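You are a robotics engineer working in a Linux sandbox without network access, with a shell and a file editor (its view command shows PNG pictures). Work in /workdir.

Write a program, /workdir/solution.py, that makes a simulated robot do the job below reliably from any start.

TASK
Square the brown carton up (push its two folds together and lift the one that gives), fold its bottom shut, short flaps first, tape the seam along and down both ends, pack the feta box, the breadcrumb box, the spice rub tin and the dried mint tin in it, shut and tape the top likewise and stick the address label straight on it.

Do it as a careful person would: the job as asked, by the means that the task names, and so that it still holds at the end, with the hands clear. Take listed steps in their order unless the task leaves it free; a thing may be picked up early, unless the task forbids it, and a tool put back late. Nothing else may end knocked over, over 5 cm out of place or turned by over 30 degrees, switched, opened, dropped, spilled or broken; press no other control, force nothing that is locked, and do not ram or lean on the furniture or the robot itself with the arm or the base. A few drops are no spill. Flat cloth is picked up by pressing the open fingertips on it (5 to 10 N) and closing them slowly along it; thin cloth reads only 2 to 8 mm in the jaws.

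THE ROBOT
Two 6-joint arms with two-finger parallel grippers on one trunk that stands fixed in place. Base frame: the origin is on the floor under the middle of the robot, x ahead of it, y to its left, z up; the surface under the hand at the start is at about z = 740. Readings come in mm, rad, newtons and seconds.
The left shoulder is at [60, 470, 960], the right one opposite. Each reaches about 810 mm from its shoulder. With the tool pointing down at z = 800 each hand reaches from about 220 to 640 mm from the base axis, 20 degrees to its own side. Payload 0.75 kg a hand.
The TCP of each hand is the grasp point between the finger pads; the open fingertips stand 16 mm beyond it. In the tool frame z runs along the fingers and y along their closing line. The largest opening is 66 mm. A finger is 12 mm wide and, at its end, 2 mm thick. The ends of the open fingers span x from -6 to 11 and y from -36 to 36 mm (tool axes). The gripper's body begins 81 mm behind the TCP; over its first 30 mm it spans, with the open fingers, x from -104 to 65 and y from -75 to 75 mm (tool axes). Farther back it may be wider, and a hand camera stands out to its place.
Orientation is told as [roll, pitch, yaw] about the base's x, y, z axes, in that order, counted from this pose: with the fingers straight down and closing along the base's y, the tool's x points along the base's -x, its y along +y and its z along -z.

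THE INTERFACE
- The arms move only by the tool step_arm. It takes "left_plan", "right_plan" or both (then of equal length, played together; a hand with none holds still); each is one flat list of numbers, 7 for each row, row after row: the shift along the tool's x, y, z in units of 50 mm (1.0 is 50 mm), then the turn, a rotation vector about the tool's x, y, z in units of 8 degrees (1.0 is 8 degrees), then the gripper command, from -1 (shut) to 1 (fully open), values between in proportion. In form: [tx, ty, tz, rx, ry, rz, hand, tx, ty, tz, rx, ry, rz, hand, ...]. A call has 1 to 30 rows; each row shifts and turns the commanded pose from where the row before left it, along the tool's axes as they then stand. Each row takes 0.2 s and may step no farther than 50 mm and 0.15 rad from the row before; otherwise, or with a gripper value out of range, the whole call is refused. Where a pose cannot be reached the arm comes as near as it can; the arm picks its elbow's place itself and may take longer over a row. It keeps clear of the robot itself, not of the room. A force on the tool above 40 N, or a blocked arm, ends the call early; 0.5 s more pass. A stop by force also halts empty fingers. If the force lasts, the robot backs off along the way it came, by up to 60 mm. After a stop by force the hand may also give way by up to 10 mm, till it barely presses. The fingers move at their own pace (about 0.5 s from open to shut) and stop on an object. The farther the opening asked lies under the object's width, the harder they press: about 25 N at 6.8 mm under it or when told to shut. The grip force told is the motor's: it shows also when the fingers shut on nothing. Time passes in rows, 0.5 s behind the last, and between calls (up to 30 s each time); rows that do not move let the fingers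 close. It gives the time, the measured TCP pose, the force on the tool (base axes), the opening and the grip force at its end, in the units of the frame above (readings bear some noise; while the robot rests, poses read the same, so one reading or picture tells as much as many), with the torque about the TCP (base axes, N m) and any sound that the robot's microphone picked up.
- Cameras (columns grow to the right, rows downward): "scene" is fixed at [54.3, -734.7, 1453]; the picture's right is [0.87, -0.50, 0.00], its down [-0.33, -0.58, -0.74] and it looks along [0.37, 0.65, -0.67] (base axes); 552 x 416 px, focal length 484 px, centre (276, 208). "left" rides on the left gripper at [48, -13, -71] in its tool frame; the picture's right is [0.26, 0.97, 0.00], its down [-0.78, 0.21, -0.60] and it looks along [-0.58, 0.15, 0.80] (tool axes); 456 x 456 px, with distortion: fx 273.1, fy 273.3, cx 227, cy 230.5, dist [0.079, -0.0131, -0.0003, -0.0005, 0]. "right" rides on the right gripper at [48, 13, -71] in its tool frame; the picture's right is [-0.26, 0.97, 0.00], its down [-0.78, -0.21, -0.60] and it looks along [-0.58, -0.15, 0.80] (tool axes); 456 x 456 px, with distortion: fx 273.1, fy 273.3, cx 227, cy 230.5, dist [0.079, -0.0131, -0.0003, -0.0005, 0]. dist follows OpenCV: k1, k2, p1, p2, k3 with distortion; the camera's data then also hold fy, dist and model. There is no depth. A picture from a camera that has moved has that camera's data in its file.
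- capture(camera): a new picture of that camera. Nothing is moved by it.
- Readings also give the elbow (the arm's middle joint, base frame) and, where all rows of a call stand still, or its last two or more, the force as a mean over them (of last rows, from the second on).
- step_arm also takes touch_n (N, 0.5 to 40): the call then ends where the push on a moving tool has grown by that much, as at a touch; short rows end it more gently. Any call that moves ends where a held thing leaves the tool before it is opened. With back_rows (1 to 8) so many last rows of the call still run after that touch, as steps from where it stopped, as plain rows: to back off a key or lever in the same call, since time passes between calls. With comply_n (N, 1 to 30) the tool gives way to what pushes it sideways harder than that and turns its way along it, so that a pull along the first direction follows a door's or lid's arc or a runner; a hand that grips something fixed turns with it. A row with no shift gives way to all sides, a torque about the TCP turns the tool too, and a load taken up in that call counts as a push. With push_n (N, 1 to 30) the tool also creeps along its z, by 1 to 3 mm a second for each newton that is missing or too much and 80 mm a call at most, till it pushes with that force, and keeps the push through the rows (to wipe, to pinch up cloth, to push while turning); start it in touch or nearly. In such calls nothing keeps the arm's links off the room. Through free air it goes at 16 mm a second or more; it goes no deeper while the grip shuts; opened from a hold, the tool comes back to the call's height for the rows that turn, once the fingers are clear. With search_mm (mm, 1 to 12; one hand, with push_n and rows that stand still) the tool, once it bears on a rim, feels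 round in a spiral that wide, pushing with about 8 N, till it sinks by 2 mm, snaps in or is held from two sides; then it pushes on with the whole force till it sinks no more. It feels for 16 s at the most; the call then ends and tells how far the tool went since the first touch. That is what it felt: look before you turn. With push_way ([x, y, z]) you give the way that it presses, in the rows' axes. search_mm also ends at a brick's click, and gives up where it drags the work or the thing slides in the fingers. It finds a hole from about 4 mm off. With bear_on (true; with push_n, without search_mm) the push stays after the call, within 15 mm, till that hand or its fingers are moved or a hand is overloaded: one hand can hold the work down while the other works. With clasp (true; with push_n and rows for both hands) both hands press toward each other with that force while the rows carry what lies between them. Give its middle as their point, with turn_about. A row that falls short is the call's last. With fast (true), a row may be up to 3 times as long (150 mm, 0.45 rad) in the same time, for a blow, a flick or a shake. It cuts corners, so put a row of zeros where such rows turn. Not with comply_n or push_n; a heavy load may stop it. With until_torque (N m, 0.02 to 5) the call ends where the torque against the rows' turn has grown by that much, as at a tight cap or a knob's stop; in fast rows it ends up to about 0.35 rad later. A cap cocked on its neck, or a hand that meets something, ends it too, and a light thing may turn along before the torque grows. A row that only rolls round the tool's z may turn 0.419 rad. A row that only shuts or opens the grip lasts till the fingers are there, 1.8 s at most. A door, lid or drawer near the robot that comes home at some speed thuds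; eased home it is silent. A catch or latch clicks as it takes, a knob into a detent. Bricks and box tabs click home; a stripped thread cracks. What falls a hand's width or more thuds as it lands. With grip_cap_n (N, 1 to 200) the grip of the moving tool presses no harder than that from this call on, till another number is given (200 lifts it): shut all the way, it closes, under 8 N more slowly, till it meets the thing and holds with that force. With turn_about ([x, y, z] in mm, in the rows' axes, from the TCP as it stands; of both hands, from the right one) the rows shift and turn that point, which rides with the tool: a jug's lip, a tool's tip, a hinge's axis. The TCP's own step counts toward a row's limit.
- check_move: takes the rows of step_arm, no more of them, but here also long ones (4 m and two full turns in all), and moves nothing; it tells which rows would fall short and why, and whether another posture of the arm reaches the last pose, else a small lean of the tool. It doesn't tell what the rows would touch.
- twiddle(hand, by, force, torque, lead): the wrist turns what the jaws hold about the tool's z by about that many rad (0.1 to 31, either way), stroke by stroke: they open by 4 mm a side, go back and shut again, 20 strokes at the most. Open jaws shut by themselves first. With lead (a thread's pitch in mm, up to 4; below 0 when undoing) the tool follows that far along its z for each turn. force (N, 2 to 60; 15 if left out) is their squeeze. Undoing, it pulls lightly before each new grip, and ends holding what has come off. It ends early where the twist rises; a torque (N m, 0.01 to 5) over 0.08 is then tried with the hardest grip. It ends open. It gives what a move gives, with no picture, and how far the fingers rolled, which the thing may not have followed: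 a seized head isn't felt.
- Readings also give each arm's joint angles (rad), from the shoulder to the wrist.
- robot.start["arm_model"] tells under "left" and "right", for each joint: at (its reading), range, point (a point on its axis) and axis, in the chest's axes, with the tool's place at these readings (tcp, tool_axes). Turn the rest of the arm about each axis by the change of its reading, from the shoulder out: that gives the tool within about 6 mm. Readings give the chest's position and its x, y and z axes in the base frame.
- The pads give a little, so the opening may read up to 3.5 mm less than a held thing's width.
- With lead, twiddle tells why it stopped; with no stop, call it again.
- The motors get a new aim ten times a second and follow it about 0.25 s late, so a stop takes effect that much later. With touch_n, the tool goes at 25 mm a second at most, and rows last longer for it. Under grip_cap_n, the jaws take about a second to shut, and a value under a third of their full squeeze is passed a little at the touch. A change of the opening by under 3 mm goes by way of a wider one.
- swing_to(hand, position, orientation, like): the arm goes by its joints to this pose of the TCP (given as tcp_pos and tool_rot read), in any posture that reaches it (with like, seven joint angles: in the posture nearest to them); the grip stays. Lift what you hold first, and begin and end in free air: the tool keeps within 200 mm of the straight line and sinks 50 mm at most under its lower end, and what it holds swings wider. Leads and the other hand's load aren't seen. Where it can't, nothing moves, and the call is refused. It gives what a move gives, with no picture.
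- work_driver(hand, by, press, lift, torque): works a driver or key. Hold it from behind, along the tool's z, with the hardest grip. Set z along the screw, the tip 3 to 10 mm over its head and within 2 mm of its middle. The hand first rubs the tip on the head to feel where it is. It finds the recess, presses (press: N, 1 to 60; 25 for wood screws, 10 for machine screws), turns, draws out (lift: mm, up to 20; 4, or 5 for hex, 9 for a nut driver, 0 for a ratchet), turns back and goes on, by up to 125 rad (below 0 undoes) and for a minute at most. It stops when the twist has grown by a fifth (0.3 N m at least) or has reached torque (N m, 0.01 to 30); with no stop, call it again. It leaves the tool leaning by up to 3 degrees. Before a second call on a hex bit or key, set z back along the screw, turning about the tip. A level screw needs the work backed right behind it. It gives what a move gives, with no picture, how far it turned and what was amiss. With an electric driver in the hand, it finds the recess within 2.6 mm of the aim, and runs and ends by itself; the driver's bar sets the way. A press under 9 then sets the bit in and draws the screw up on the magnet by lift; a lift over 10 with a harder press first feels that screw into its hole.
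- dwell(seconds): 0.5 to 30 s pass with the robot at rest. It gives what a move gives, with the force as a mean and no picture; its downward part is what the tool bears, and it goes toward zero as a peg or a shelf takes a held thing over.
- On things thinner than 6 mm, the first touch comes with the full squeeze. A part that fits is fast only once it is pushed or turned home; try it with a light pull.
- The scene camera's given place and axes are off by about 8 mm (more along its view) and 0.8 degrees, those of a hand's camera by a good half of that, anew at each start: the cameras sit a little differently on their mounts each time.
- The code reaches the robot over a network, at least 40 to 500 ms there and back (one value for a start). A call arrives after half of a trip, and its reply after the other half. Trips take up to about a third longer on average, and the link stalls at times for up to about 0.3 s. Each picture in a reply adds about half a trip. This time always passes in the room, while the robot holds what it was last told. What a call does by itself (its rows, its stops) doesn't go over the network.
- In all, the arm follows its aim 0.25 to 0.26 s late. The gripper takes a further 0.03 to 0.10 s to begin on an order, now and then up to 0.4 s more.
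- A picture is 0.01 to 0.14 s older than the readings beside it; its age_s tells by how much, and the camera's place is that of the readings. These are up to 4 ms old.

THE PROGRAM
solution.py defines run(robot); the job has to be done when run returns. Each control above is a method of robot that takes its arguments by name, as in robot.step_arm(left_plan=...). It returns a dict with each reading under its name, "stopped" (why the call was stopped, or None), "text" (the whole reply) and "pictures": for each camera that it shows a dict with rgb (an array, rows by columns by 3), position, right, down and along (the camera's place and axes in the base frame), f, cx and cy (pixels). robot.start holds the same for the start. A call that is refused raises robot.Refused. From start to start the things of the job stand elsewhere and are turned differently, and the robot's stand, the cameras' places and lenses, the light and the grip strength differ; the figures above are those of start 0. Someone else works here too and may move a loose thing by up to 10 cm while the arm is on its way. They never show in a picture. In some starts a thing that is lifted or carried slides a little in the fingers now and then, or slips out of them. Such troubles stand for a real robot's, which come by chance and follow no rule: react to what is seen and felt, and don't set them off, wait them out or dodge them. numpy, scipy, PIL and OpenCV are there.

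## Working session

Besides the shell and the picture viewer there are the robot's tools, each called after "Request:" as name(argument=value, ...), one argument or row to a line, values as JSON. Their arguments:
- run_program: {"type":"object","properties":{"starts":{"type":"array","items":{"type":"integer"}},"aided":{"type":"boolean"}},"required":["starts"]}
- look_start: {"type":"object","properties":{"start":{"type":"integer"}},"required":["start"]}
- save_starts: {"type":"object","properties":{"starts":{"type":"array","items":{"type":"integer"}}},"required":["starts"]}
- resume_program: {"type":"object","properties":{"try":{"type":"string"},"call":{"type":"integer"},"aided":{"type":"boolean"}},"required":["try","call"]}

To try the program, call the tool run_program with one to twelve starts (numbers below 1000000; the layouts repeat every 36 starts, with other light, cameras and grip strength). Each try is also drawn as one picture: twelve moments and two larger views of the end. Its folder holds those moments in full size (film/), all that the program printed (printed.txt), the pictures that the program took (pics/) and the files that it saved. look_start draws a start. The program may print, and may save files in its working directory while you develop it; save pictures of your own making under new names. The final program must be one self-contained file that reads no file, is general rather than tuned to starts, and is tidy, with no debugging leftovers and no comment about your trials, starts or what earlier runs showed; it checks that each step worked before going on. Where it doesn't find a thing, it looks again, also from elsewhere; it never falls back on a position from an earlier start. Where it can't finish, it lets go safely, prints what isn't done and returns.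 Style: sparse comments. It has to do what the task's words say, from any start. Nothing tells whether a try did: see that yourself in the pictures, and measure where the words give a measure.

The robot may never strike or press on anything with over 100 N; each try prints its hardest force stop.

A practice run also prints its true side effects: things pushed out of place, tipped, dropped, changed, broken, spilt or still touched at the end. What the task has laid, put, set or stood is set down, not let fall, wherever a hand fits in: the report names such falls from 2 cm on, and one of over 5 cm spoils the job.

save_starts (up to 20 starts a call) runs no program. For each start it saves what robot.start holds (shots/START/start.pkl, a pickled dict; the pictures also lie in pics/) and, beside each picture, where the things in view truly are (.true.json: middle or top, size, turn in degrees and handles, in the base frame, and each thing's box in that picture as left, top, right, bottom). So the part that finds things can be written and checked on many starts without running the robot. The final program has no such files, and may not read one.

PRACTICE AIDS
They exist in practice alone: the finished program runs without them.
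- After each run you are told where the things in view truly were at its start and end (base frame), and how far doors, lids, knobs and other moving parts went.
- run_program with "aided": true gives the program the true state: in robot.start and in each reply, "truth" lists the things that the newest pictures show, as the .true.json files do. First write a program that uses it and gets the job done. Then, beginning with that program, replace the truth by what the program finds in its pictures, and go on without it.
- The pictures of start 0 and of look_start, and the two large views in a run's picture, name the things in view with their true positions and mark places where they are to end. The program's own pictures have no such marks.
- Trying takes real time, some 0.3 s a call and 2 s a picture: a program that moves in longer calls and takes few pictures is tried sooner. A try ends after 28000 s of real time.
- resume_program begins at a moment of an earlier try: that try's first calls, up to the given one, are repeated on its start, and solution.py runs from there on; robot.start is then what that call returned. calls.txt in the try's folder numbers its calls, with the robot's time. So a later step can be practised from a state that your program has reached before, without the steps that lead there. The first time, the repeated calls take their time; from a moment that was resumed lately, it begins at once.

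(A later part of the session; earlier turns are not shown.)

```bash
cd /workdir; cat src/rig.py
```

```text
class Failed(Exception):
    pass


class NoRoom(Failed):
    pass


class Stopped(Failed):
    """A move ended early: by force, by a blocked arm, or because the load left the hand."""


# Degrees a joint trails its aim: per N m of weight, for friction, for friction per N m, and per N m of push.
SAG = A([0, 0.193, 0.064, 0.575, 0.047, 0])
DRAG = A([0.15, 0.49, 0.108, 0.066, 0.197, 0.18])
DRAG_LOAD = A([0, 0.082, 0.077, 0.267, 0.2, 0])
YIELD = A([0.36, 0.25, 0.22, 0.58, 0.6, 0])
ROW_TURN = math.radians(8)
SLACK = np.zeros(3)
PARKED = np.radians([15, -8, 92, 0, 96, 15])
DECK = span((-300, 176), (-600, 600), (0, 831))
Load = collections.namedtuple('Load', 'thing mass centre')
Stop = collections.namedtuple('Stop', 'p R grip push', defaults=(None, SLACK))


def at(point, R, grip=None, push=SLACK, tip=TIP):
    """The stop that has the fingertips at the point, pushing with so many newtons."""
    return Stop(A(point, float) - R @ tip, R, grip, push)


def interpolate(last, groups, speed, turn):
    """Even steps through groups of stops that are reached together."""
    for group in groups:
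        group = [b if b.grip is not None else b._replace(grip=a.grip) for a, b in zip(last, (Stop(*g) for g in group))]
        steps = [(b.p - a.p, rotvec(a.R.T @ b.R), b.push - a.push) for a, b in zip(last, group)]
        need = max(max(np.linalg.norm(d) / speed, math.degrees(np.linalg.norm(v)) / turn, np.linalg.norm(f) / 5) for d, v, f in steps)
        n = max(1, math.ceil(need - 1e-3))
        for t in np.arange(1, n + 1) / n:
            yield [Stop(a.p + d * t, a.R @ from_rotvec(v * t), b.grip, a.push + f * t) for a, b, (d, v, f) in zip(last, group, steps)]
        last = group


def told_pose(reply, hand):
    return A(reply[hand + '_tcp_pos'], float), Rot.from_euler('xyz', reply[hand + '_tool_rot']).as_matrix() @ DOWN


class Arm:
    """Joint angles here are true ones: the readings plus the calibrated offsets."""

    def __init__(self, hand, reply):
        self.hand = hand
        self.offset, self.mount, self.stand = np.zeros(6), np.zeros(6), np.zeros(3)
        self.way, self.trim = np.zeros(6), np.zeros(6)
        self.grip, self.push = 1.0, SLACK
        self.unload()
        self.read(reply)
        self.halt(reply)

    def halt(self, reply):
        self.aim, self.goal, self.push, self.synced = told_pose(reply, self.hand), self.q, SLACK, False

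    def take(self, thing, mass, centre, points, tip=TIP):
        """Notes what the hand holds, in the tool's axes; tip is the point that it pushes with."""
        self.load, self.held, self.tip = Load(thing, mass, centre), points, tip

    def unload(self):
        self.load, self.held, self.tip = None, np.zeros((0, 3)), TIP

    @property
    def lost(self):
        return bool(self.load and self.load.mass and self.opening < 12)

    def read(self, reply):
        self.reading = np.delete(A(reply[self.hand + '_joint angles'], float), 2)
        self.force = A(reply[self.hand + '_contact_force'], float)
        self.opening = reply[self.hand + '_opening']

    @property
    def q(self):
        return self.reading + self.offset

    def place(self, q):
        p, R = chain(self.hand, q)[:2]
        return p + self.stand, R

    @property
    def pose(self):
        return self.place(self.q)

    @property
    def target(self):
        return self.place(self.goal)

    @property
    def miss(self):
        return self.pose[0] - self.target[0]

    def solve(self, p, R, near=None):
        near = self.goal if near is None else near
        qs = [q for q in postures(self.hand, p - self.stand, R) if slack(q - self.offset) > 0]
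        return min(qs, key=lambda q: np.abs(q - near).sum()) if qs else None

    def lead(self, q):
        p, R, P, axes = chain(self.hand, q)
        masses = [((P[1] + P[2]) / 2, 0.8, 2), ((P[2] + P[3]) / 2, 0.9, 3), (P[3] + R[:, 2] * 80, 0.9, 6)]
        if self.load:
            masses.append((p + R @ self.load.centre, self.load.mass, 6))
        g = np.zeros(6)
        for c, m, n in masses:
            r = c - P[:n]
            g[:n] += 0.00981 * m * (r[:, 1] * axes[:n, 0] - r[:, 0] * axes[:n, 1])
        push = np.cross(axes, p + R @ self.tip - P) @ self.push / 1000
        return np.radians(SAG * g + YIELD * push + self.way * (DRAG + DRAG_LOAD * np.abs(g)))

    def row(self, q, grip, push):
        step = q - self.goal
        self.way = np.clip(self.way + step / 0.001, -1, 1)
        self.trim *= np.exp(-np.abs(step).max() / 0.5)
        self.goal, self.grip, self.push = q, grip, push
        p, R = chain(self.hand, q - self.offset + self.lead(q) + self.trim)[:2]
        p0, R0 = self.aim
        shift, turn = R0.T @ (p - p0), rotvec(R0.T @ R)
        k = min(1.0, 49.0 / (np.linalg.norm(shift) + 1e-9), 0.147 / (np.linalg.norm(turn) + 1e-9))
        self.aim = p0 + R0 @ shift * k, R0 @ from_rotvec(turn * k)
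        return [*(shift * k / 50), *(turn * k / ROW_TURN), grip]

    def wait(self, rows=1):
        return [(self.goal, self.grip, self.push)] * rows

    def here(self):
        return Stop(*self.target, self.grip, self.push)

    def line(self, stops, speed=25.0, turn=6.0):
        """Rows (joints, grip, push) through the stops, at mm and degrees a row."""
        return self.rows([stop for stop, in interpolate([self.here()], [[s] for s in stops], speed, turn)])

    def rows(self, stops):
        q, rows = self.goal, []
        for stop in stops:
            q, last = self.solve(stop.p, stop.R, q), q
            if q is None or np.abs(q - last).max() > 0.7:
                raise Failed(f'the {self.hand} arm cannot reach {np.round(stop.p)}')
            rows.append((q, stop.grip, stop.push))
        return rows

    def ease(self, q):
        """Degrees to spare before a joint's stop, a stretched elbow or a straight wrist."""
        return math.degrees(min(slack(q - self.offset), q[2] - 0.4, abs(q[4]) - 0.08))

    def follow(self, stops):
        """An easy way through the stops, if it can be in the present posture; as its ease and its joint sets."""
        first = Stop(*stops[0])
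        path = [first] + [s for s, in interpolate([first], [[s] for s in stops[1:]], 35, 12)]
        best = -99.0, None
        for q in sorted(postures(self.hand, first.p - self.stand, first.R), key=lambda q: np.abs(q - self.goal).sum()):
            qs = [q]
            for stop in path:
                q = self.solve(stop.p, stop.R, q)
                if q is None or np.abs(q - qs[-1]).max() > 0.9:
                    break
                qs.append(q)
            else:
                ease = min(map(self.ease, qs[1:]))
                if best[0] < min(ease, 10.5):
                    best = ease, [(q, stop.grip) for q, stop in zip(qs[1:], path)]
        return best

    def swing(self, stations, speed=36.0, grip=None):
        """Rows that go by the joints through the given postures."""
        q, rows = self.goal, []
        for q1 in stations:
            poses = [chain(self.hand, q + (q1 - q) * t)[:2] for t in np.linspace(0, 1, 7)]
            need = max(max(np.linalg.norm(a[0] - b[0]) / speed, np.linalg.norm(rotvec(a[1].T @ b[1])) / (speed / 290))
                       for a, b in zip(poses, poses[1:]))
            n = max(1, math.ceil(max(6 * need, np.abs(q1 - q).max() / 0.16)))
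            rows += [(q + (q1 - q) * t, self.grip if grip is None else grip, SLACK) for t in np.arange(1, n + 1) / n]
            q = q1
        return rows

    def camera(self, shot):
        """True place and axes of the hand camera for a shot (joint readings, told place, told axes)."""
        reading, place, axes = shot
        p0, R0 = chain(self.hand, reading)[:2]
        p, R = self.place(reading + self.offset)
        return p + R @ (R0.T @ (place - p0) + self.mount[:3]), R @ from_rotvec(self.mount[3:]) @ R0.T @ axes


class Rig:
    def __init__(self, robot):
        self.robot = robot
        self.left, self.right = Arm('left', robot.start), Arm('right', robot.start)
        self.arms = {'left': self.left, 'right': self.right}
        self.reply = robot.start
        self.world, self.edge, self.heard, self.hidden = {}, None, [], set()

    def call(self, name, **args):
        try:
            reply = getattr(self.robot, name)(**args)
        except self.robot.Refused as why:
            self.halt()
            raise Failed(f'the robot refused: {why}') from None
        self.heard += str(reply.get('heard', '')).replace(',', ' ').split()
        if 'left_tcp_pos' in reply:
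            self.reply = reply
            for arm in self.arms.values():
                arm.read(reply)
        stopped = reply.get('stopped') or next((f'{key}: {reply[key]}' for key in reply if 'out of reach' in key), None)
        if stopped:
            self.halt()
            raise Stopped(stopped)
        return reply

    def halt(self):
        for arm in self.arms.values():
            arm.halt(self.reply)

    def play(self, plans, rest=0):
        """Runs {arm: rows} together."""
        n = max(len(rows) for rows in plans.values()) + rest
        for start in range(0, n, 30):
            args = {}
            for arm, rows in plans.items():
                part = [rows[min(i, len(rows) - 1)] for i in range(start, min(start + 30, n))]
                args[arm.hand + '_plan'] = [float(x) for row in part for x in arm.row(*row)]
            self.call('step_arm', **args)
            if any(arm.lost for arm in plans):
                raise Stopped('the load has left the hand')

    def swing_to(self, arm, q):
        """A move through free air that also fixes where the robot's aim lies."""
        arm.way, arm.trim, arm.goal, arm.push, arm.synced = np.sign(q - arm.goal), np.zeros(6), q, SLACK, True
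        told = q - arm.offset + arm.lead(q)
        arm.aim = p, R = chain(arm.hand, told)[:2]
        self.call('swing_to', hand=arm.hand, position=p.tolist(), like=np.insert(told, 2, 0).tolist(),
                  orientation=Rot.from_matrix(R @ DOWN).as_euler('xyz').tolist())

    def go(self, arm, *points, speed=25.0, turn=6.0, rest=0):
        self.play({arm: arm.line(points, speed, turn)}, rest)

    def both(self, pairs, speed=25.0, turn=6.0, rest=0):
        """Takes the hands together through pairs of stops (left, right)."""
        left, right = zip(*interpolate([self.left.here(), self.right.here()], pairs, speed, turn))
        self.play({self.left: self.left.rows(left), self.right: self.right.rows(right)}, rest)

    def obstacles(self, *but):
        return [box for name, parts in self.world.items() if name not in but for box in parts]

    def rooms(self, arm, way, but):
        """The clearances along a way of (joints, grip) from the table, the things and the robot itself."""
        other = self.right if arm is self.left else self.left
        boxes = self.obstacles(*but)
        if 'arm' not in but:
            boxes += arm_shape(other, other.goal, other.grip)[0]
        for q, grip, *_ in way:
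            points = arm_shape(arm, q, arm.grip if grip is None else grip)[1]
            room = min(clearance(points, boxes), 1e3 if 'table' in but else points[:, 2].min() - TABLE)
            if clearance(points, [DECK]) < 45:
                room = min(room, clearance(arm_shape(arm, q - arm.offset, 1.0)[1], [DECK]))
            yield room

    def room(self, arm, way, but=()):
        return min(self.rooms(arm, way, but))

    def rate(self, arm, stops, but, floor=-99.0):
        """The lesser of ease and room along the stops, and the posture to begin in."""
        ease, way = arm.follow(stops)
        return (min(ease, self.room(arm, way, but)), way[0][0]) if way and ease > floor else (-99.0, None)

    def choose(self, arm, options, but=('carton', 'table', 'arm'), enough=12.0):
        """The first of the {option: stops} with ease and room to spare, else the best; and its first posture."""
        best = -99.0, None, None
        for option, stops in options.items():
            score, q = self.rate(arm, stops, but, best[0])
            if score > best[0]:
                best = score, option, q
            if best[0] >= enough:
                break
        if best[0] < -6:
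            raise NoRoom(f'the {arm.hand} arm finds no room to work')
        return best[1:]

    def routes(self, arm, q):
        """Lists of postures that lead to q, the plainest first."""
        def raised(q, by):
            p, R = arm.place(q)
            inward = unit((shoulder(arm.hand) - p) * [1, 1, 0])
            ups = (arm.solve(p + EZ * by + inward * k, R, q) for k in (0, 40, 90))
            return [up for up in ups if by and up is not None and np.abs(up - q).max() < 1.2][:1]

        for a, b, parked in ((0, 0, 0), (0, 90, 0), (90, 0, 0), (90, 90, 0), (180, 180, 0), (0, 0, 1), (120, 120, 1)):
            yield raised(arm.goal, a) + [PARKED] * parked + raised(q, b) + [q]
        dice = np.random.default_rng(0)
        for k in range(70):
            via = arm.goal + (q - arm.goal) * dice.random(6) + dice.normal([0, -0.35, 0, 0, 0, 0], [0.1, 0.2, 0.25, 0.2, 0.3, 0.2])
            yield raised(arm.goal, 60 * (k % 3)) + [np.clip(via, Q_LO + 0.15, Q_HI - 0.15)] + raised(q, 70 * (k % 2)) + [q]

    def travel(self, arm, q, grip=None, speed=36.0, but=(), rest=0):
        """Goes to a posture by the joints, over whatever is in the way; swing_to bridges a straight wrist."""
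        grip = arm.grip if grip is None else grip
        if np.abs(q - arm.goal).max() < 1e-4 and grip == arm.grip:
            return
        first, last = self.rooms(arm, [(arm.goal, grip), (q, grip)], but)
        least, best = 21.0, None
        for route in self.routes(arm, q):
            rows, lack = arm.swing(route, speed, grip), 0.0
            for i, room in enumerate(self.rooms(arm, rows, but)):
                lack = max(lack, min(25, first + speed / 6 * i, last + speed / 6 * (len(rows) - 1 - i)) - 3 - room)
                if lack >= least:
                    break
            else:
                least, best = lack, rows
            if least <= 0:
                break
        if not best:
            raise NoRoom(f'the {arm.hand} arm finds no free way')
        bent = [abs(row[0][4] - arm.offset[4]) > 0.14 for row in best]
        for by_rows, part in itertools.groupby(zip(best, bent, [True] + bent), lambda entry: entry[1] and entry[2]):
            rows, arm.grip = [entry[0] for entry in part], grip
            if by_rows:
                self.play({arm: rows}, rest)
            else:
                self.swing_to(arm, rows[-1][0])
        if not arm.synced or np.abs(arm.q - q).max() > 0.3 or np.linalg.norm(arm.miss) > 20:
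            self.swing_to(arm, q)

    def settle(self, *arms, tolerance=1.2):
        """Trims the aim until the free hands stand where they should."""
        for _ in range(3):
            off = [a for a in arms if np.linalg.norm(a.miss) > tolerance]
            if not off:
                return
            for arm in off:
                miss = arm.goal - arm.q
                back = (miss * arm.way < 0) & (np.abs(miss) > 0.0015)
                arm.trim += np.where(back, 0.3, 1.0) * miss
                arm.way = np.where(back, np.sign(miss), arm.way)
            self.play({arm: arm.wait() for arm in off})

    def fingers(self, arm, opening, rest=1):
        self.play({arm: [(arm.goal, grip_for(opening), arm.push)]}, rest)

    def look(self, arm):
        view = View(self.call('capture', camera=arm.hand)['pictures'][arm.hand])
        view.arm, view.shot = arm, (arm.reading, view.p, view.R)
        view.p, view.R = arm.camera(view.shot)
        return view


def grip_for(opening):
    return float(np.clip(opening / 33.0 - 1, -1, 1))


def camera_frame(hand):
    s = SIDE[hand]
    right = unit([-0.26 * s, 0.97, 0])
    along = A([-0.58, -0.15 * s, 0.80])
    along = unit(along - right * (along @ right))
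    return A([48.0, 13.0 * s, -71.0]), np.column_stack([right, np.cross(along, right), along])


def withdraw(rig, arm, shift):
    p, R = arm.target
    rig.go(arm, Stop(p + unit(shift) * 10, R), Stop(p + shift, R), speed=15)


def back_off(rig):
    """Takes the empty hands away from whatever they are near."""
    for arm in rig.arms.values():
        if arm.lost:
            thing = arm.load.thing
            thing.place([*(thing.centre + arm.pose[0])[:2] / 2, thing.turn])
            arm.unload()
            arm.grip = 1.0
        for back, up in ((35, 70), (15, 45), (30, 10)):
            if arm.load is None and rig.room(arm, [(arm.q, arm.grip)], ['arm']) < 30:
                with contextlib.suppress(Failed):
                    withdraw(rig, arm, EZ * up - arm.target[1][:, 2] * back)
                    break


@contextlib.contextmanager
def recovering(rig):
    try:
        yield
    except Failed as trouble:
        print(f'Trouble: {trouble}')
        back_off(rig)
```

```bash
cd /workdir; cat src/tape.py; cat src/base.py
```

```text
ASIDE = (430, -730, -5)
# How far the roller goes down the near end and the far one; the top's strip stops short of the bottom's.
TAPE_ENDS = {'bottom': (-50, -46), 'top': (-45, -37)}


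def hold_seam(rig, box):
    left = rig.left
    ways = {(k, h): [at(box.at(-58, 0, z), lean(k, heading(box.turn + h)), 1.0, tip=UNDER) for z in (85, LID)]
            for k in (54, 60) for h in (0, 8, -8, 16, -16, -25)}
    pick, q = rig.choose(left, ways)
    rig.travel(left, q, 1.0)
    rig.settle(left, tolerance=2.0)
    down = ways[pick][1]
    rig.go(left, down._replace(push=-EZ * 10), down._replace(push=-EZ * 22), speed=9)
    if left.miss[2] > 10:
        raise Failed('the flaps do not go flat')
    rig.world['carton'] = box.block(LID)


def reach_gun(rig, gun, height, grip=None):
    """Takes the right hand over the gun's place; returns by how much it has to be skewed to spare the wrist."""
    ways = {skew: [gun.skewed(skew).over(z) for z in (height, 0)] for skew in (0, 7, -7, 14, -14, 21, -21)}
    skew, q = rig.choose(rig.right, ways, (gun.name, 'table', 'carton'), enough=6)
    rig.travel(rig.right, q, grip, speed=24 if rig.right.load else 36)
    return skew


def take_gun(rig, gun):
    right = rig.right
    gun.hold, gun.grip = GUN_HOLD, GUN_GRIP
    skew = reach_gun(rig, gun, 100, grip_for(48))
    confirm(rig, gun, right, 30)
    rig.go(right, gun.skewed(skew).over(55))
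    rig.settle(right)
    confirm(rig, gun, right, 14)
    gun.home = gun.pose if gun.home is None else gun.home
    rig.go(right, gun.skewed(skew).over(0), speed=10)
    rig.settle(right)
    rig.fingers(right, 0)
    if not 17 < right.opening < 27:
        rig.fingers(right, 48)
        raise Failed('the tape gun is not in the hand')
    gun.place(gun.skewed(skew).pose)
    gun.load(right)
    del rig.world[gun.name]
    rig.go(right, gun.over(35), speed=10)


def lay_gun_down(rig, gun, pose):
    right = rig.right
    gun.place(pose)
    gun.place(gun.skewed(reach_gun(rig, gun, 35)).pose)
    rig.settle(right, tolerance=2.5)
    with contextlib.suppress(Stopped):
        rig.go(right, gun.over(0, 3), speed=6)
    right.unload()
    rig.world[gun.name] = gun.boxes()
    rig.play({right: right.wait(2)})
    rig.fingers(right, 44)
    rig.go(right, gun.over(45), speed=12)
    rig.go(right, gun.over(100))


def bring_gun(rig, gun, pose):
    """Sees to it that the gun lies at the pose, whether it is in the hand or elsewhere."""
    for _ in range(5):
        with recovering(rig):
            if not rig.right.load:
                take_gun(rig, gun)
            lay_gun_down(rig, gun, pose)
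        if not rig.right.load:
            locate(rig, gun, [rig.look(rig.right)], 300)
            if math.dist(gun.pose[:2], pose[:2]) < 30 and abs(wrap(gun.turn - pose[2])) < 25:
                return
    raise Failed('the tape gun does not lie where it should')


def tape_colour(view):
    hue, sat, val = cv2.split(cv2.cvtColor(view.rgb, cv2.COLOR_RGB2HSV).astype(np.float32))
    return np.clip((sat - 130) / 50, 0, 1) * (hue > 6) * (hue < 24) * (val > 25)


def gun_error(view, gun, pose):
    """How far the roller lies off along its axle, and the droop, from the tape's edges; None if unseen."""
    p, R = pose
    rows = A([(141, -59), (135, -58), (126, -56), (55, -39), (45, -42), (35, -43), (20, -41)], float)
    z = np.arange(-90.0, 91)
    points = np.dstack([np.repeat(rows[:, None], len(z), 1), np.tile(z, (len(rows), 1))])
    seen = view.sample(tape_colour(view), p + (points - gun.hold) @ gun.grip @ R.T)
    band = np.r_[[-1 / 20] * 10, [0] * 2, [1 / 45] * 45, [0] * 2, [-1 / 20] * 10]
    fits = [np.convolve(row, band, 'same') for row in seen]
    shift, droop = np.meshgrid(np.arange(-55, 30, 0.5), np.arange(-8, 20, 0.25))
    score = np.mean([np.interp(shift + (141 - x) * np.sin(np.radians(droop)), z, fit) for x, fit in zip(rows[:, 0], fits)], 0)
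    score -= 0.0004 * np.abs(shift + 175 * np.sin(np.radians(droop)))
    if score.max() < 0.55:
        return None
    best = score > score.max() - 0.03
    return shift[best].mean(), droop[best].mean()


def pin_aside(rig, box):
    left = rig.left
    rig.world['lane'] = [span((-330, 120), (-32, 32), (-100, 260)).moved(box.at(0, 0, 0), box.axes)]
    ways = {(k, h): [at(box.at(-62, 58, z), lean(k, heading(box.turn + h)), SHUT, tip=UNDER) for z in (LID + 25, LID)]
            for h in (-46, -38, -54, -30) for k in (56, 62)}
    pick, q = rig.choose(left, ways)
    del rig.world['lane']
    p, R = left.target
    rig.go(left, Stop(p + EZ * 10, R), Stop(p + EZ * 30, R), speed=10)
    rig.play({left: left.swing([q], 25, SHUT)})
    rig.settle(left, tolerance=2.0)
    rig.go(left, ways[pick][1]._replace(push=-EZ * 20), speed=8)


def aim_gun(rig, box, gun):
    right = rig.right
    way = [gun.on(box, 155, 45, 5), gun.on(box, 131, -50, 5), gun.on(box, 0, 12, 22), gun.on(box, -118, 12, 34), gun.on(box, -131, -48, 66)]
    rig.travel(right, rig.choose(right, {0: way}, ('carton', 'table', 'arm', 'leaflet'))[1], speed=24)
    for x, z in ((155, 45), (155, 45), (130, 70), (100, 50)):
        rig.go(right, gun.on(box, x, z, 5), speed=12)
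        rig.settle(right, tolerance=2.5)
        error = gun_error(rig.look(rig.left), gun, right.pose)
        if error:
            gun.correct(*error)
            gun.load(right)
            if abs(error[0]) < 8:
                return
    raise Failed('the roller of the tape gun is not in sight')


def start_tape(rig, box, gun):
    right, low = rig.right, TAPE_ENDS[box.side][0]
    rig.go(right, *gun.run(box, (155, 30, 5), (152, low, 5)), speed=14)
    for press in (8, 11, 13):
        rig.settle(right, tolerance=2.5)
        rig.heard.clear()
        rig.go(right, gun.on(box, 130.5, low, 5, press), speed=5, rest=2)
        rig.go(right, gun.on(box, 130.5, -10, 5, press, 4), speed=6)
        if 'rip' in rig.heard:
            return
        rig.go(right, *gun.run(box, (150, -10, 5), (150, low, 5)), speed=10)
    raise Failed('the tape does not take')


def cross_edge(rig, box, gun, width):
    """Where the roller catches on the edge, the gun turns in the fingers and pries them open."""
    for rise in (17, 25):
        rig.go(rig.right, *gun.run(box, (127, rise - 13, 5, 7, 3), (123, rise, 5, 6, 2), (111, rise - 1, 6, 5, -1), (101, 12, 8, 4, -11)), speed=4)
        if rig.right.opening < width + 0.7:
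            return
    raise Failed('the roller does not get over the edge')


def draw_tape(rig, box, gun, width):
    """Over the near edge, along the seam and down the far end; tells whether the strip is in one piece."""
    right, low = rig.right, TAPE_ENDS[box.side][1]

    def roll(*points, speed=9):
        rig.go(right, *gun.run(box, *points), speed=speed)
        if 'snap' in rig.heard or right.opening > width + 3:
            raise Failed('the tape does not run along the seam')

    rig.heard.clear()
    cross_edge(rig, box, gun, width)
    roll((35, 12, 12, 4, -11))
    pin_aside(rig, box)
    roll((-50, 12, 15, 4, -11), (-100, 12, 18, 3, -9))
    level = right.miss[2]
    for x in range(-113, -145, -5):
        roll((x, 12, 19, 3, -9), speed=5)
        if right.miss[2] < level - 6:
            break
    if right.miss[2] > level - 3.5:
        raise Failed('the roller does not find the far edge')
    rig.go(right, *gun.run(box, (-131, 3, 30, -1, -7), (-130.5, -2, 50, -5, -5), (-130.5, -4, 72, -7, -4),
                           (-130.5, -18, 70, -10, -4), (-130.5, -28, 68, -12, -3)), speed=7, turn=4)
    whole = 'snap' not in rig.heard
    rig.go(right, gun.on(box, -130.5, low, 66, -12, -3), speed=7, rest=1)
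    rig.go(right, *gun.run(box, (-131, low + 2, 60, -6), (-165, low, 52), (-170, 60, 52)), speed=10, turn=4, rest=2)
    for z in (90, 130):
        if rig.heard[-1:] != ['snap']:
            rig.go(right, gun.on(box, -170, z, 45), speed=10, rest=4)
    if 'snap' not in rig.heard:
        raise Failed('the tape is not cut')
    return whole


def tear_off(rig, box, gun):
    """Lifts the gun from wherever it got stuck, which cuts the tape."""
    p, R = rig.right.target
    x, _, z = (p + R @ rig.right.tip - box.at(0, 0, LID)) @ box.axes
    if abs(x) < 200 and z < 40:
        x, tilt = x + 25 * np.sign(x) * (z < 5 or x > 90), 20 if x > -110 or z > 5 else 55
        rig.go(rig.right, *gun.run(box, (x, z, tilt), (x, 45, tilt), (x, 135, np.interp(x, [-100, 30], [45, 25]))), speed=10, turn=4, rest=3)


def view_ends(rig, box):
    for arm, side in ((rig.left, -1), (rig.right, 1)):
        options = [(k, box.turn + 90 + 90 * side + h, 0) for k in (40, 48, 32, 56) for h in (0, -20, 20, -40, 40)]
        point_camera(rig, arm, box.at(side * 119, 0, -20), 270, options)
        yield rig.look(arm)


def shows_tape(views, box):
    """Whether the middle is yellower than the card beside it, all along the seam and down both ends."""
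    def share(path, views):
        points = A([[box.at(x, y, z) for y in (-10, 10, -42, 42)] for x, z in path])
        colours = A([view.sample(cv2.blur(view.rgb, (3, 3)).astype(float), points) + 5 for view in views])
        warmth = np.log(colours[..., 0] / colours[..., 2])
        return ((warmth[..., :2].min(-1) - warmth[..., 2:].max(-1)).max(0) > 0.22).mean()

    ends = [share([(side * 118.5, z) for z in range(-4, -36, -5)], [view]) for side, view in zip((-1, 1), views)]
    return min(share([(x, LID) for x in range(-105, 106, 10)], views), *ends) > 0.85


def lay_strip(rig, box, gun):
    hold_seam(rig, box)
    take_gun(rig, gun)
    aim_gun(rig, box, gun)
    width = rig.right.opening
    try:
        start_tape(rig, box, gun)
        return draw_tape(rig, box, gun, width)
    except Failed:
        if rig.right.opening > 12:
            tear_off(rig, box, gun)
        raise


def tape_seam(rig, box, gun):
    for _ in range(6):
        whole = False
        centre_up(rig, box)
        with recovering(rig):
            whole = lay_strip(rig, box, gun)
            withdraw(rig, rig.left, EZ * 60 - box.e * 30)
            rig.travel(rig.left, PARKED, 1.0)
        if rig.right.load:
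            bring_gun(rig, gun, gun.home if whole and box.side == 'top' else ASIDE)
        else:
            locate(rig, gun, reach=300)
        box.long = [90.0] * 2
        views = inspect(rig, box)[1]
        if whole and shows_tape([*view_ends(rig, box), *views], box):
            return
    raise Failed(f'the {box.side} seam is not taped')
import collections
import contextlib
import copy
import functools
import itertools
import math
import numpy as np
import cv2
from scipy.spatial.transform import Rotation as Rot
from scipy.ndimage import map_coordinates
from scipy.optimize import least_squares

A = np.array
TABLE = 740.0
DOWN = np.diag([-1.0, 1.0, -1.0])
EX, EY, EZ = np.eye(3)
TIP, MID, UNDER = (A([x, 0.0, 15.5]) for x in (-1.5, 3.75, 9.0))
SHUT = -1.0
SIDE = {'left': -1.0, 'right': 1.0}
Q_LO = A([-3.054, -1.815, 0.2, -3.054, -1.832, -3.054])
Q_HI = A([3.054, 1.221, 3.106, 3.054, 2.199, 3.054])
UPPER, BEND, FORE, HAND = math.hypot(300, 60), math.atan2(60, 300), 300.0, 199.8


def unit(v):
    v = np.asarray(v, float)
    return v / (np.linalg.norm(v) + 1e-12)


def rot(axis, deg):
    return cv2.Rodrigues(unit(axis) * math.radians(deg))[0]


def rotvec(R):
    return Rot.from_matrix(R).as_rotvec()


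def from_rotvec(v):
    return cv2.Rodrigues(np.asarray(v, float))[0]


def tool_axes(z, y=None, x=None):
    z = unit(z)
    if y is None:
        y = np.cross(z, x)
    y = unit(np.asarray(y, float) - z * np.dot(y, z))
    return np.column_stack([np.cross(y, z), y, z])


def heading(deg):
    return A([math.cos(math.radians(deg)), math.sin(math.radians(deg)), 0.0])


def bearing(v):
    return math.degrees(math.atan2(v[1], v[0]))


def wrap(deg, period=360):
    return (deg + period / 2) % period - period / 2


def lean(deg, toward, roll=0.0):
    """Tool axes with the fingers leaning from straight down toward a level direction, the camera below."""
    z = -EZ * math.cos(math.radians(deg)) + toward * math.sin(math.radians(deg))
    return tool_axes(z, y=np.cross(EZ, toward)) @ rot(EZ, roll)


def _ry(a):
    c, s = math.cos(a), math.sin(a)
    return A([[c, 0, s], [0, 1, 0], [-s, 0, c]])


def _rz(a):
    c, s = math.cos(a), math.sin(a)
    return A([[c, -s, 0], [s, c, 0], [0, 0, 1]])


def shoulder(hand):
    return A([60.0, -470.0 * SIDE[hand], 960.0])


def chain(hand, q):
    """TCP, tool axes, joint points and joint axes."""
    s, S = SIDE[hand], shoulder(hand)
    R1 = _rz(s * q[0])
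    E = S + R1 @ _ry(q[1] + BEND) @ EZ * UPPER
    R3 = R1 @ _ry(q[1] + q[2])
    W = E + R3[:, 2] * FORE
    R4 = R3 @ _rz(s * q[3])
    R5 = R4 @ _ry(q[4])
    R = R5 @ _rz(s * q[5])
    axes = A([s * EZ, R1[:, 1], R1[:, 1], s * R3[:, 2], R4[:, 1], s * R5[:, 2]])
    return W + R[:, 2] * HAND, R, A([S, S, E, W, W, W]), axes


def postures(hand, p, R):
    """All joint sets for a pose, whatever the limits."""
    s = SIDE[hand]
    w = p - R[:, 2] * HAND - shoulder(hand)
    d = np.linalg.norm(w)
    c = (d * d - UPPER ** 2 - FORE ** 2) / (2 * UPPER * FORE)
    if abs(c) > 1:
        return []
    e = math.acos(c)
    head = math.atan2(w[1], w[0])
    q1 = math.atan2(math.hypot(w[0], w[1]), w[2]) - math.atan2(FORE * math.sin(e), UPPER + FORE * c) - BEND
    M = (_rz(head) @ _ry(q1 + e + BEND)).T @ R
    b = math.acos(max(-1.0, min(1.0, M[2, 2])))
    return [A([s * head, q1, e + BEND, s * math.atan2(k * M[1, 2], k * M[0, 2]), k * b,
               s * math.atan2(k * M[2, 1], -k * M[2, 0])]) for k in (1, -1)]


def slack(q):
    return float(min((q - Q_LO).min(), (Q_HI - q).min()))


def ik(hand, p, R, near=None):
    qs = [q for q in postures(hand, p, R) if slack(q) > 0]
    if not qs:
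        return None
    return qs[0] if near is None else min(qs, key=lambda q: np.abs(q - near).sum())
```

```bash
cd /workdir; cat src/see.py; cat src/dev.py; cat hall.sh; cat x_spots.py; ls
```

```text
def point_camera(rig, arm, target, distance, options, slant=0.24):
    """Gets the target into the picture, clear of the fingers, from the first good (lean, heading, roll)."""
    sight = camera_frame(arm.hand)[0] + unit([-slant, -0.25 * slant * SIDE[arm.hand], 0.96]) * distance
    poses = {(k, h, roll): lean(k, heading(h), roll) for k, h, roll in options}
    ways = {option: [Stop(target - R @ sight, R, 1.0)] * 2 for option, R in poses.items()}
    rig.travel(arm, rig.choose(arm, ways, (), enough=12)[1], 1.0, speed=42, rest=1)


def placed_at(points, poses):
    """The points, turned and shifted by each of the poses (x, y, degrees)."""
    poses = np.asarray(poses, float)
    poses = poses.reshape(poses.shape[:-1] + (1,) * (points.ndim - 1) + (3,))
    c, s = np.cos(np.radians(poses[..., 2])), np.sin(np.radians(poses[..., 2]))
    x, y, z = np.moveaxis(points, -1, 0)
    return np.stack(np.broadcast_arrays(poses[..., 0] + c * x - s * y, poses[..., 1] + s * x + c * y, z), -1)


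def pose_grid(pose, reach, step):
    lines = [c + np.arange(-(r // s), r // s + 1) * s for c, r, s in zip(pose, reach, step)]
    return np.stack(np.meshgrid(*lines), -1).reshape(-1, 3)


def climb(score, pose, step, rounds):
    """The best pose nearby and its score, by ever smaller steps."""
    step = A(step, float)
    for _ in range(rounds):
        for _ in range(12):
            poses = np.vstack([pose, pose_grid(pose, step, step + (step == 0))])
            scores = score(poses)
            pose = poses[scores.argmax()]
            if scores.argmax() == 0:
                break
        step /= 2
    return pose, scores.max()


@functools.lru_cache(24)
def edge_maps(view, spread):
    """How much more than its surroundings each pixel looks like an edge (up to 126), for eight directions."""
    light = np.log(cv2.GaussianBlur(view.rgb.astype(np.float32), (0, 0), 0.9) + 12)
    gx, gy = cv2.Sobel(light, -1, 1, 0) / 8, cv2.Sobel(light, -1, 0, 1) / 8
    steps = [np.linalg.norm(gy * math.cos(a) - gx * math.sin(a), axis=2) for a in np.arange(8) * math.pi / 8]
    free = cv2.erode(finger_mask(view), np.ones((9 + spread,) * 2), borderValue=0) > 0
    maps = []
    for across, along in zip(steps, steps[4:] + steps[:4]):
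        edge = np.maximum(across - 0.7 * along, 0)
        edge = cv2.dilate(edge / (edge + 0.035), np.ones((spread, spread)))
        maps.append((np.floor(63 * (edge - cv2.blur(edge, (25 + 2 * spread,) * 2))).astype(np.int8) * 2 + 1) * free)
    return A(maps)


def edge_score(views, lines, poses, spread=1, gap=9.0):
    """How well the lines (pairs of points) lie on edges in the pictures, for each pose."""
    pieces = [np.linspace(a, b, 2 + int(np.linalg.norm(b - a) / gap)) for a, b in lines]
    first = np.concatenate([np.arange(len(p)) < len(p) - 1 for p in pieces]).nonzero()[0]
    P, total, seen = placed_at(np.vstack(pieces), poses), 0.0, 0.0
    for view in views:
        uv = view.project(P)
        (du, dv), (u, v) = np.moveaxis(uv[:, first + 1] - uv[:, first], -1, 0), np.moveaxis(uv[:, first + 1] + uv[:, first], -1, 0) / 2
        way = np.round(np.arctan2(dv, du) * 8 / math.pi) % 8
        found = map_coordinates(edge_maps(view, spread), [way, v, u], float, order=int(spread == 1)) / 126
        total, seen = total + found.sum(1), seen + (found != 0).sum(1)
    return total / np.maximum(seen, len(first) * min(0.8 * len(views), 1 + 0.3 * len(views)))


def fit_edges(views, lines, guess, reach):
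    """The pose within reach of the guess at which the lines fit best, and its score."""
    size = max(4, round(max(reach[:2]) / 16))
    poses, seeds = pose_grid(guess, reach, (size, size, size / 2)), [guess]
    coarse = np.concatenate([edge_score(views, lines, part, size | 1, 22) for part in np.array_split(poses, 1 + len(poses) // 1000)])
    coarse[(poses == guess).all(1)] = -1
    for _ in range(6):
        seeds.append(poses[coarse.argmax()])
        coarse[(np.abs(poses - seeds[-1]) <= A([2, 2, 1]) * size).all(1)] = -1
    seeds = [climb(lambda p: edge_score(views, lines, p, 3), seed, (3, 3, 1.5), 1)[0] for seed in seeds]
    fits = [climb(lambda p: edge_score(views, lines, p), seed, (1.5, 1.5, 0.8), 3) for seed in seeds]
    return max(fits, key=lambda fit: fit[1] - 0.03 * math.dist(fit[0][:2], guess[:2]) / max(150, *reach[:2]))


def sleeve_lines(angle):
    """The edges that show while the lying carton's walls stand at the angle."""
    rise = 160 * A([math.cos(math.radians(angle)), 0, math.sin(math.radians(angle))])
    left, foot = A([-196, 0, TABLE + 6]), A([36, 0, TABLE + 6])
    top, right = left + rise + 2 * EZ, foot + rise + EZ
    rims = [(left, top), (top, right)] + [(foot, right)] * (angle > 20)
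    lines = [[a + unit(b - a) * 4 + 130.5 * k * EY, b - unit(b - a) * 4 + 130.5 * k * EY] for a, b in rims for k in (-1, 1)]
    lines += [[p - 48 * EY, p + 48 * EY] for p in [left, right] + [top] * (angle > 20) + [foot - 5 * EZ] * (angle > 60)]
    slots = [left + 3 * EX, right - 3 * EX, top + 4 * EX, top - unit(rise) * 2]
    return A(lines + [[p + 55 * k * EY, p + 126 * k * EY] for p in slots for k in (-1, 1)])


def flap_lines(level, long, sign, angle):
    half, hinge, z = (112, 81, level + 4) if long else (76, 116, level)
    root, tip = [A([sign * (hinge - r * math.sin(math.radians(angle))), 0, z + r * math.cos(math.radians(angle))]) for r in (12, 80)]
    lines = A([[tip - half * EY, tip + half * EY]] + [[root + k * half * EY, tip + k * half * EY] for k in (-1, 1)])
    return lines[..., [1, 0, 2]] if long else lines


def carton_lines(z, short, long):
    """The edges of the standing carton that show from above: its rim at level z, its flaps at these angles."""
    lines = [[(118 * i, 83 * j, z - 90), (118 * i, 83 * j, z - 4)] for i in (-1, 1) for j in (-1, 1)]
    for sign, a, b in zip((-1, 1), short, long):
        lines += list(flap_lines(z, False, sign, a)) if a < 75 else [[(117 * sign, -80, z + 5), (117 * sign, 80, z + 5)]]
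        lines += list(flap_lines(z, True, sign, b)) if b < 75 else []
        lines += [] if -20 < b < 30 else [[(-114, 82.5 * sign, z + 6), (114, 82.5 * sign, z + 6)]]
    return A(lines)


@functools.lru_cache(64)
def tint(view, colour):
    """1 where the picture has the colour, -1 where it hasn't, 0 behind the fingers or in glare."""
    rgb = cv2.blur(view.rgb, (3, 3))
    hue, sat, val = cv2.split(cv2.cvtColor(rgb, cv2.COLOR_RGB2HSV).astype(int))
    chroma = np.ptp(rgb, axis=2)
    wood = np.median(np.r_[hue[(hue > 12) & (hue < 20) & (sat > 70) & (val > 100)], [16] * 3000])
    mask = {'blue': (hue > 98) & (hue < 125) & (chroma > 16) & ((sat > 45) | (val > 130)),
            'yellow': (hue > wood + 2) & (hue < 33) & (chroma > 55) & (sat > 90),
            'red': ((hue < 8) | (hue > 170)) & (chroma > 35) & (sat > 70),
            'green': (hue > 33) & (hue < 88) & (chroma > 14),
            'white': (val > 150) & (sat < 72)}[colour].astype(np.uint8)
    mask = cv2.morphologyEx(cv2.morphologyEx(mask, cv2.MORPH_OPEN, np.ones((3, 3))), cv2.MORPH_CLOSE, np.ones((7, 7)))
    for patch in cv2.findContours(mask, cv2.RETR_EXTERNAL, cv2.CHAIN_APPROX_SIMPLE)[0]:
        hull = cv2.convexHull(patch)
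        if colour != 'white' and cv2.contourArea(patch) > 0.6 * cv2.contourArea(hull):
            cv2.fillConvexPoly(mask, hull, 1)
    known = (cv2.erode(finger_mask(view), np.ones((5, 5))) > 0) & ((val < 240) | (sat > 90))
    return np.where(mask > 0, 1, -1 * known).astype(np.int8)


def patches(views, colour, level, near, reach):
    """Places on the level where patches of the colour lie, the largest first."""
    found = []
    for view in views:
        _, _, stats, middles = cv2.connectedComponentsWithStats((tint(view, colour) > 0).astype(np.uint8))
        for pixels, middle in zip(stats[1:, 4], middles[1:]):
            P = view.on_level(middle, level)[0]
            area = pixels * (np.linalg.norm(P - view.p) / view.f[0]) ** 2
            if 500 < area < 16000 and (np.abs(P[:2] - near[:2]) < reach).all():
                found.append((-area, *P[:2]))
    places = []
    for _, x, y in sorted(found):
        if all(math.hypot(x - a, y - b) > 22 for a, b in places):
            places.append((x, y))
    return places[:8]


def covered(view, sums, solid, poses):
    """The sum over the solid's outline of the map whose running row sums are given."""
    uv = view.project(placed_at(solid, poses))
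    ring = uv[:, cv2.convexHull(uv[0].astype(np.float32), returnPoints=False)[:, 0]]
    step, n = np.roll(ring, -1, 1) - ring, 240 // ring.shape[1]
    u, v = np.moveaxis(ring[:, :, None] + step[:, :, None] * (np.arange(n)[:, None] + 0.5) / n, -1, 0)
    return (map_coordinates(sums, [v + 1, u + 0.5], float, order=1, mode='nearest').mean(2) * step[..., 1]).sum(1)


def prism(x, y, z, round_off=False):
    """Points round a block or an upright cylinder, and round a wider one."""
    a = np.radians(np.arange(0, 360, 20))
    ring = np.column_stack([np.cos(a), np.sin(a)]) if round_off else A([(1, 1), (1, -1), (-1, -1), (-1, 1)])
    middle, half = np.mean([x, y], 1), np.ptp([x, y], axis=1) / 2
    return [A([(*p, level) for p in middle + ring * (half + more) for level in z]) for more in (0, 9)]


def fit_colour(views, colour, prisms, guesses, turn=12.0):
    """The pose at which the prisms best cover the colour and nothing else; and how well, up to 1."""
    maps = {view: [np.pad(m, 1).cumsum(1, np.float32) for m in (tint(view, colour), np.abs(tint(view, colour)))] for view in views}

    def scorer(pose):
        terms = []
        for inner, outer in prisms:
            areas, outline = {}, placed_at(outer, pose)
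            for view in views:
                if ((outline - view.p) @ view.R[:, 2]).min() > 25:
                    area = cv2.contourArea(cv2.convexHull(view.project(outline).astype(np.float32)))
                    known = covered(view, maps[view][1], outer, [pose])[0]
                    if known > 0.28 * area:
                        areas[view] = 0.3 * area + 0.7 * known
            terms += [(view, inner, outer, area * len(areas) * len(prisms)) for view, area in areas.items()]
        return lambda poses: sum(((2 * covered(view, maps[view][0], inner, poses) - covered(view, maps[view][0], outer, poses)) / share
                                  for view, inner, outer, share in terms), np.zeros(len(poses)))

    rough = [climb(scorer(guess), guess, (8, 8, turn), 2)[0] for guess in map(A, guesses)]
    if not rough:
        return None, 0.0
    best = max(rough, key=lambda pose: scorer(pose)([pose])[0])
    return climb(scorer(best), best, (2, 2, turn / 4), 4)
import pickle, time, os, sys, traceback
np.set_printoptions(suppress=True, linewidth=170, precision=2)
def note(*a):
    with open('notes.txt', 'a') as f: print(*a, file=f)
_print = print
def print(*a, file=None):
    if file: return _print(*a, file=file)
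    _print(*a); note(*a)
def dump(o):
    if isinstance(o, Box): return ('BOX', o.centre, o.axes, o.half*2)
    if isinstance(o, Thing): return ('THING', type(o).__name__, {k: x for k, x in o.__dict__.items()})
    if isinstance(o, list): return [dump(x) for x in o]
    if isinstance(o, dict): return {k: dump(x) for k, x in o.items()}
    return o
def undump(o):
    if isinstance(o, tuple) and o and isinstance(o[0], str) and o[0] == 'BOX': return Box(*o[1:])
    if isinstance(o, tuple) and o and isinstance(o[0], str) and o[0] == 'THING':
        C = globals()[o[1]]; t = C.__new__(C); t.__dict__.update(o[2]); return t
    if isinstance(o, list): return [undump(x) for x in o]
    if isinstance(o, dict): return {k: undump(x) for k, x in o.items()}
    return o
class DevRig(Rig):
    checks = False
    def __init__(s, robot):
        Rig.__init__(s, robot); s.n = 0; s.log = []; s.views = []; s.truth = {}; s.note(robot.start)
    def note(s, o):
        for t in o.get('truth') or []: s.truth[t['name']] = t
    def call(s, name, **kw):
        s.n += 1
        err = None
        try: o = Rig.call(s, name, **kw)
        except Stopped as e: o, err = s.reply, e
        s.note(o)
        f = sys._getframe(1); st = []
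        while f and len(st) < 7: st.append(f.f_code.co_name); f = f.f_back
        who = [x for x in st if x not in ('play', 'go', 'both', 'settle', 'look', 'travel', 'fingers', 'swing_to', '<listcomp>', '<genexpr>', 'point_camera', 'lookouts', 'wrapper', 'roll')][:1]
        s.log.append((s.n, name, kw, {k: v for k, v in o.items() if k != 'pictures'}, {h: dict(a.__dict__, load=a.load and tuple(a.load[1:])) for h, a in s.arms.items()}, who))
        if err: print(s.n, 'STOP', who)
        if o.get('heard') and set(str(o['heard']).replace(',', ' ').split()) - {'rip'}: (note if who == ['draw_tape'] else print)(s.n, 'SOUND', who, o['heard'])
        if err: raise err
        return o
    def go(s, arm, *a, **k):
        Rig.go(s, arm, *a, **k); f = sys._getframe(1)
        if f.f_code.co_name == 'cross_edge' and arm.opening > f.f_locals['width']+.7: print(s.n, 'EDGE', arm.opening); s.look(s.left); s.scene()
    def look(s, arm):
        v = Rig.look(s, arm); s.keep(v, arm.hand); return v
    def keep(s, v, cam):
        v.n = s.n; s.views.append(dict(n=s.n, cam=cam, who=s.log[-1][5], view={k: x for k, x in v.__dict__.items() if k not in ('arm', 'rgb')}, truth=s.log[-1][3].get('truth'), arms={h: dict(a.__dict__, load=a.load and tuple(a.load[1:])) for h, a in s.arms.items()}))
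    def scene(s):
        v = View(s.call('capture', camera='scene')['pictures']['scene']); s.keep(v, 'scene'); return v
    def mark(s, job, k):
        pickle.dump(dict(n=s.n, step=k, edge=s.edge, truth=s.truth, world=dump(s.world), job=dump({a: b for a, b in job.__dict__.items() if a != 'rig'}), **{h: a.__dict__ for h, a in s.arms.items()}), open(f'ck_{k}.pkl', 'wb'))
    def restore(s, job, path):
        st = pickle.load(open(path, 'rb')); s.n = st['n']; s.edge = st.get('edge', 284.); s.truth = {**st['truth'], **s.truth}; s.world = undump(st['world']); job.__dict__.update(undump(st['job']))
        for h in SIDE: s.arms[h].__dict__.update(st[h])
        return st['step']
    def save(s):
        pickle.dump(dict(log=s.log, views=s.views), open('log.pkl', 'wb'))
def true_pose(rig, thing):
    T = rig.truth; t = T.get({'carton': 'brown carton', 'tape gun': 'red tape gun'}.get(thing.name, thing.name))
    if isinstance(thing, Carton):
        T = {t['name'][13:]: t for t in rig.log[-1][3].get('truth') or [] if 'brown carton' in t['name']}
        for (a, b), w in itertools.product((('left', 'right'), ('front', 'back')), ('bottom', 'top')):
            if f'{a} {w} flap' in T and f'{b} {w} flap' in T:
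                p, q = A(T[f'{a} {w} flap']['pivot']), A(T[f'{b} {w} flap']['pivot']); return A([*(p+q)[:2]/2, bearing(q-p)-(a == 'front')*90])
        return None
    if not t: return None
    if isinstance(thing, Sleeve): return A([*(A(t['centre'])+79*heading(t['yaw']))[:2], t['yaw']])
    return A([*t['centre'][:2], t['yaw']+90*(t['size'][0] < t['size'][1])])
def spy(rig):
    def back(rig, old=back_off):
        note(rig.n, 'back_off'); rig.scene(); old(rig)
    globals()['back_off'] = back
    for C in (Sleeve, Carton, Item, Gun, Label):
        def wrapper(self, views, reach, find=C.find):
            r = find(self, views, reach); self.score = r[1]; return r
        C.find = wrapper
    def sight(self, views, reach, old=Thing.sight):
        ok = old(self, views, reach); t = true_pose(rig, self); e = None if t is None else self.pose-t
        extra = [self.angle] if isinstance(self, Sleeve) else [self.short, self.long] if isinstance(self, Carton) else []
        if isinstance(self, (Sleeve, Carton)): extra += [round(x['now']) for n, x in sorted(rig.truth.items()) if 'now' in x and (getattr(self, 'side', 'right wall')) in n]
        note(rig.n, 'see' if ok else 'MISS', self.name, len(views), f'{self.score:.2f}', self.pose.round(), f'mv={self.moved:.0f}', '' if e is None else f'err={e[0]:.0f},{e[1]:.0f},{wrap(e[2], self.period) * bool(self.half):.1f}', *extra)
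        return ok
    Thing.sight = sight
def run(robot):
    rig = DevRig(robot); job = Job(rig); spy(rig); first = 0; t0 = time.time()
    if globals().get('RESUME'): first = rig.restore(job, RESUME)
    try:
        for k, (name, step) in enumerate(job.steps()):
            if first <= k < globals().get('LAST', 99):
                globals().get('STEP', {}).get(k, lambda job: step())(job); rig.scene(); rig.mark(job, k+1); (print if k == 9 else note)(f"D{k}@{rig.n}/{rig.reply['time_s']:.0f}s"); rig.save()
    except Failed as e: print(rig.n, 'FAILED', e, [f.name for f in traceback.extract_tb(e.__traceback__)][2:])
    except Exception: traceback.print_exc(file=sys.stdout, limit=-4); rig.save(); return
    try:
        if not globals().get('STAY'): job.clear_hands()
    finally: rig.save()
#!/bin/bash
cd /workdir; export OMP_NUM_THREADS=1 OPENBLAS_NUM_THREADS=1; a=$1; b=$2; shift 2; S=${@:-$(seq 0 35)}
echo $S | tr ' ' '\n' | xargs -P2 -n2 python3 harness.py $a $b | sort -n
_sd=set_down
def set_down(rig,arm,item,foot,toward,grip,*a):
    if arm is rig.left: rig.notes.append(f'{item.name[:4]}>{foot.round().astype(int)}{toward:.0f}')
    _sd(rig,arm,item,foot,toward,grip,*a)
__pycache__
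ba.py
calib0.py
calib1.py
calib2.py
calib3.py
chk004.py
chk2.py
chk_col.py
chk_edges.py
chkcal.py
d1.py
d2.py
d3.py
d4.py
d5.py
dbg_lay.py
dry.py
ed.py
exp1.py
exp10.py
exp11.py
exp12.py
exp13.py
exp14.py
exp15.py
exp16.py
exp17.py
exp18.py
exp19.py
exp2.py
exp20.py
exp21.py
exp22.py
exp23.py
exp24.py
exp25.py
exp26.py
exp27.py
exp3.py
exp4.py
exp5.py
exp6.py
exp7.py
exp8.py
exp9.py
feas.py
feas2.py
flaprows.pkl
gunm.py
h_all.txt
hall.sh
hall.txt
harness.py
hdr.py
hull.py
lay.py
lay0.pkl
layouts_seen.pkl
lg.py
lib.py
mk.sh
mkck.py
mklay.py
mont.py
notes.txt
nt.sh
overlay.py
pickviews.py
pics
plans.py
plot.py
probe_src.py
runs
servo1.py
servo2.py
servo3.py
servo4.py
shots
sol_061.py
solution.py
src
src_ctx11
src_ctx12
src_ctx13
src_ctx7
src_ctx9
start0
t_cal.py
t_conf.py
t_deck.py
t_edge.py
t_flap.py
t_flap2.py
t_flap3.py
t_g.py
t_gun.py
t_mem.py
t_moves.py
t_probe.py
t_q.py
t_sq.py
t_survey.py
t_touch.py
tp.py
tp2.py
tp3.py
tp4.py
v
x_centre.py
x_room.py
x_spots.py
x_tear.py
```

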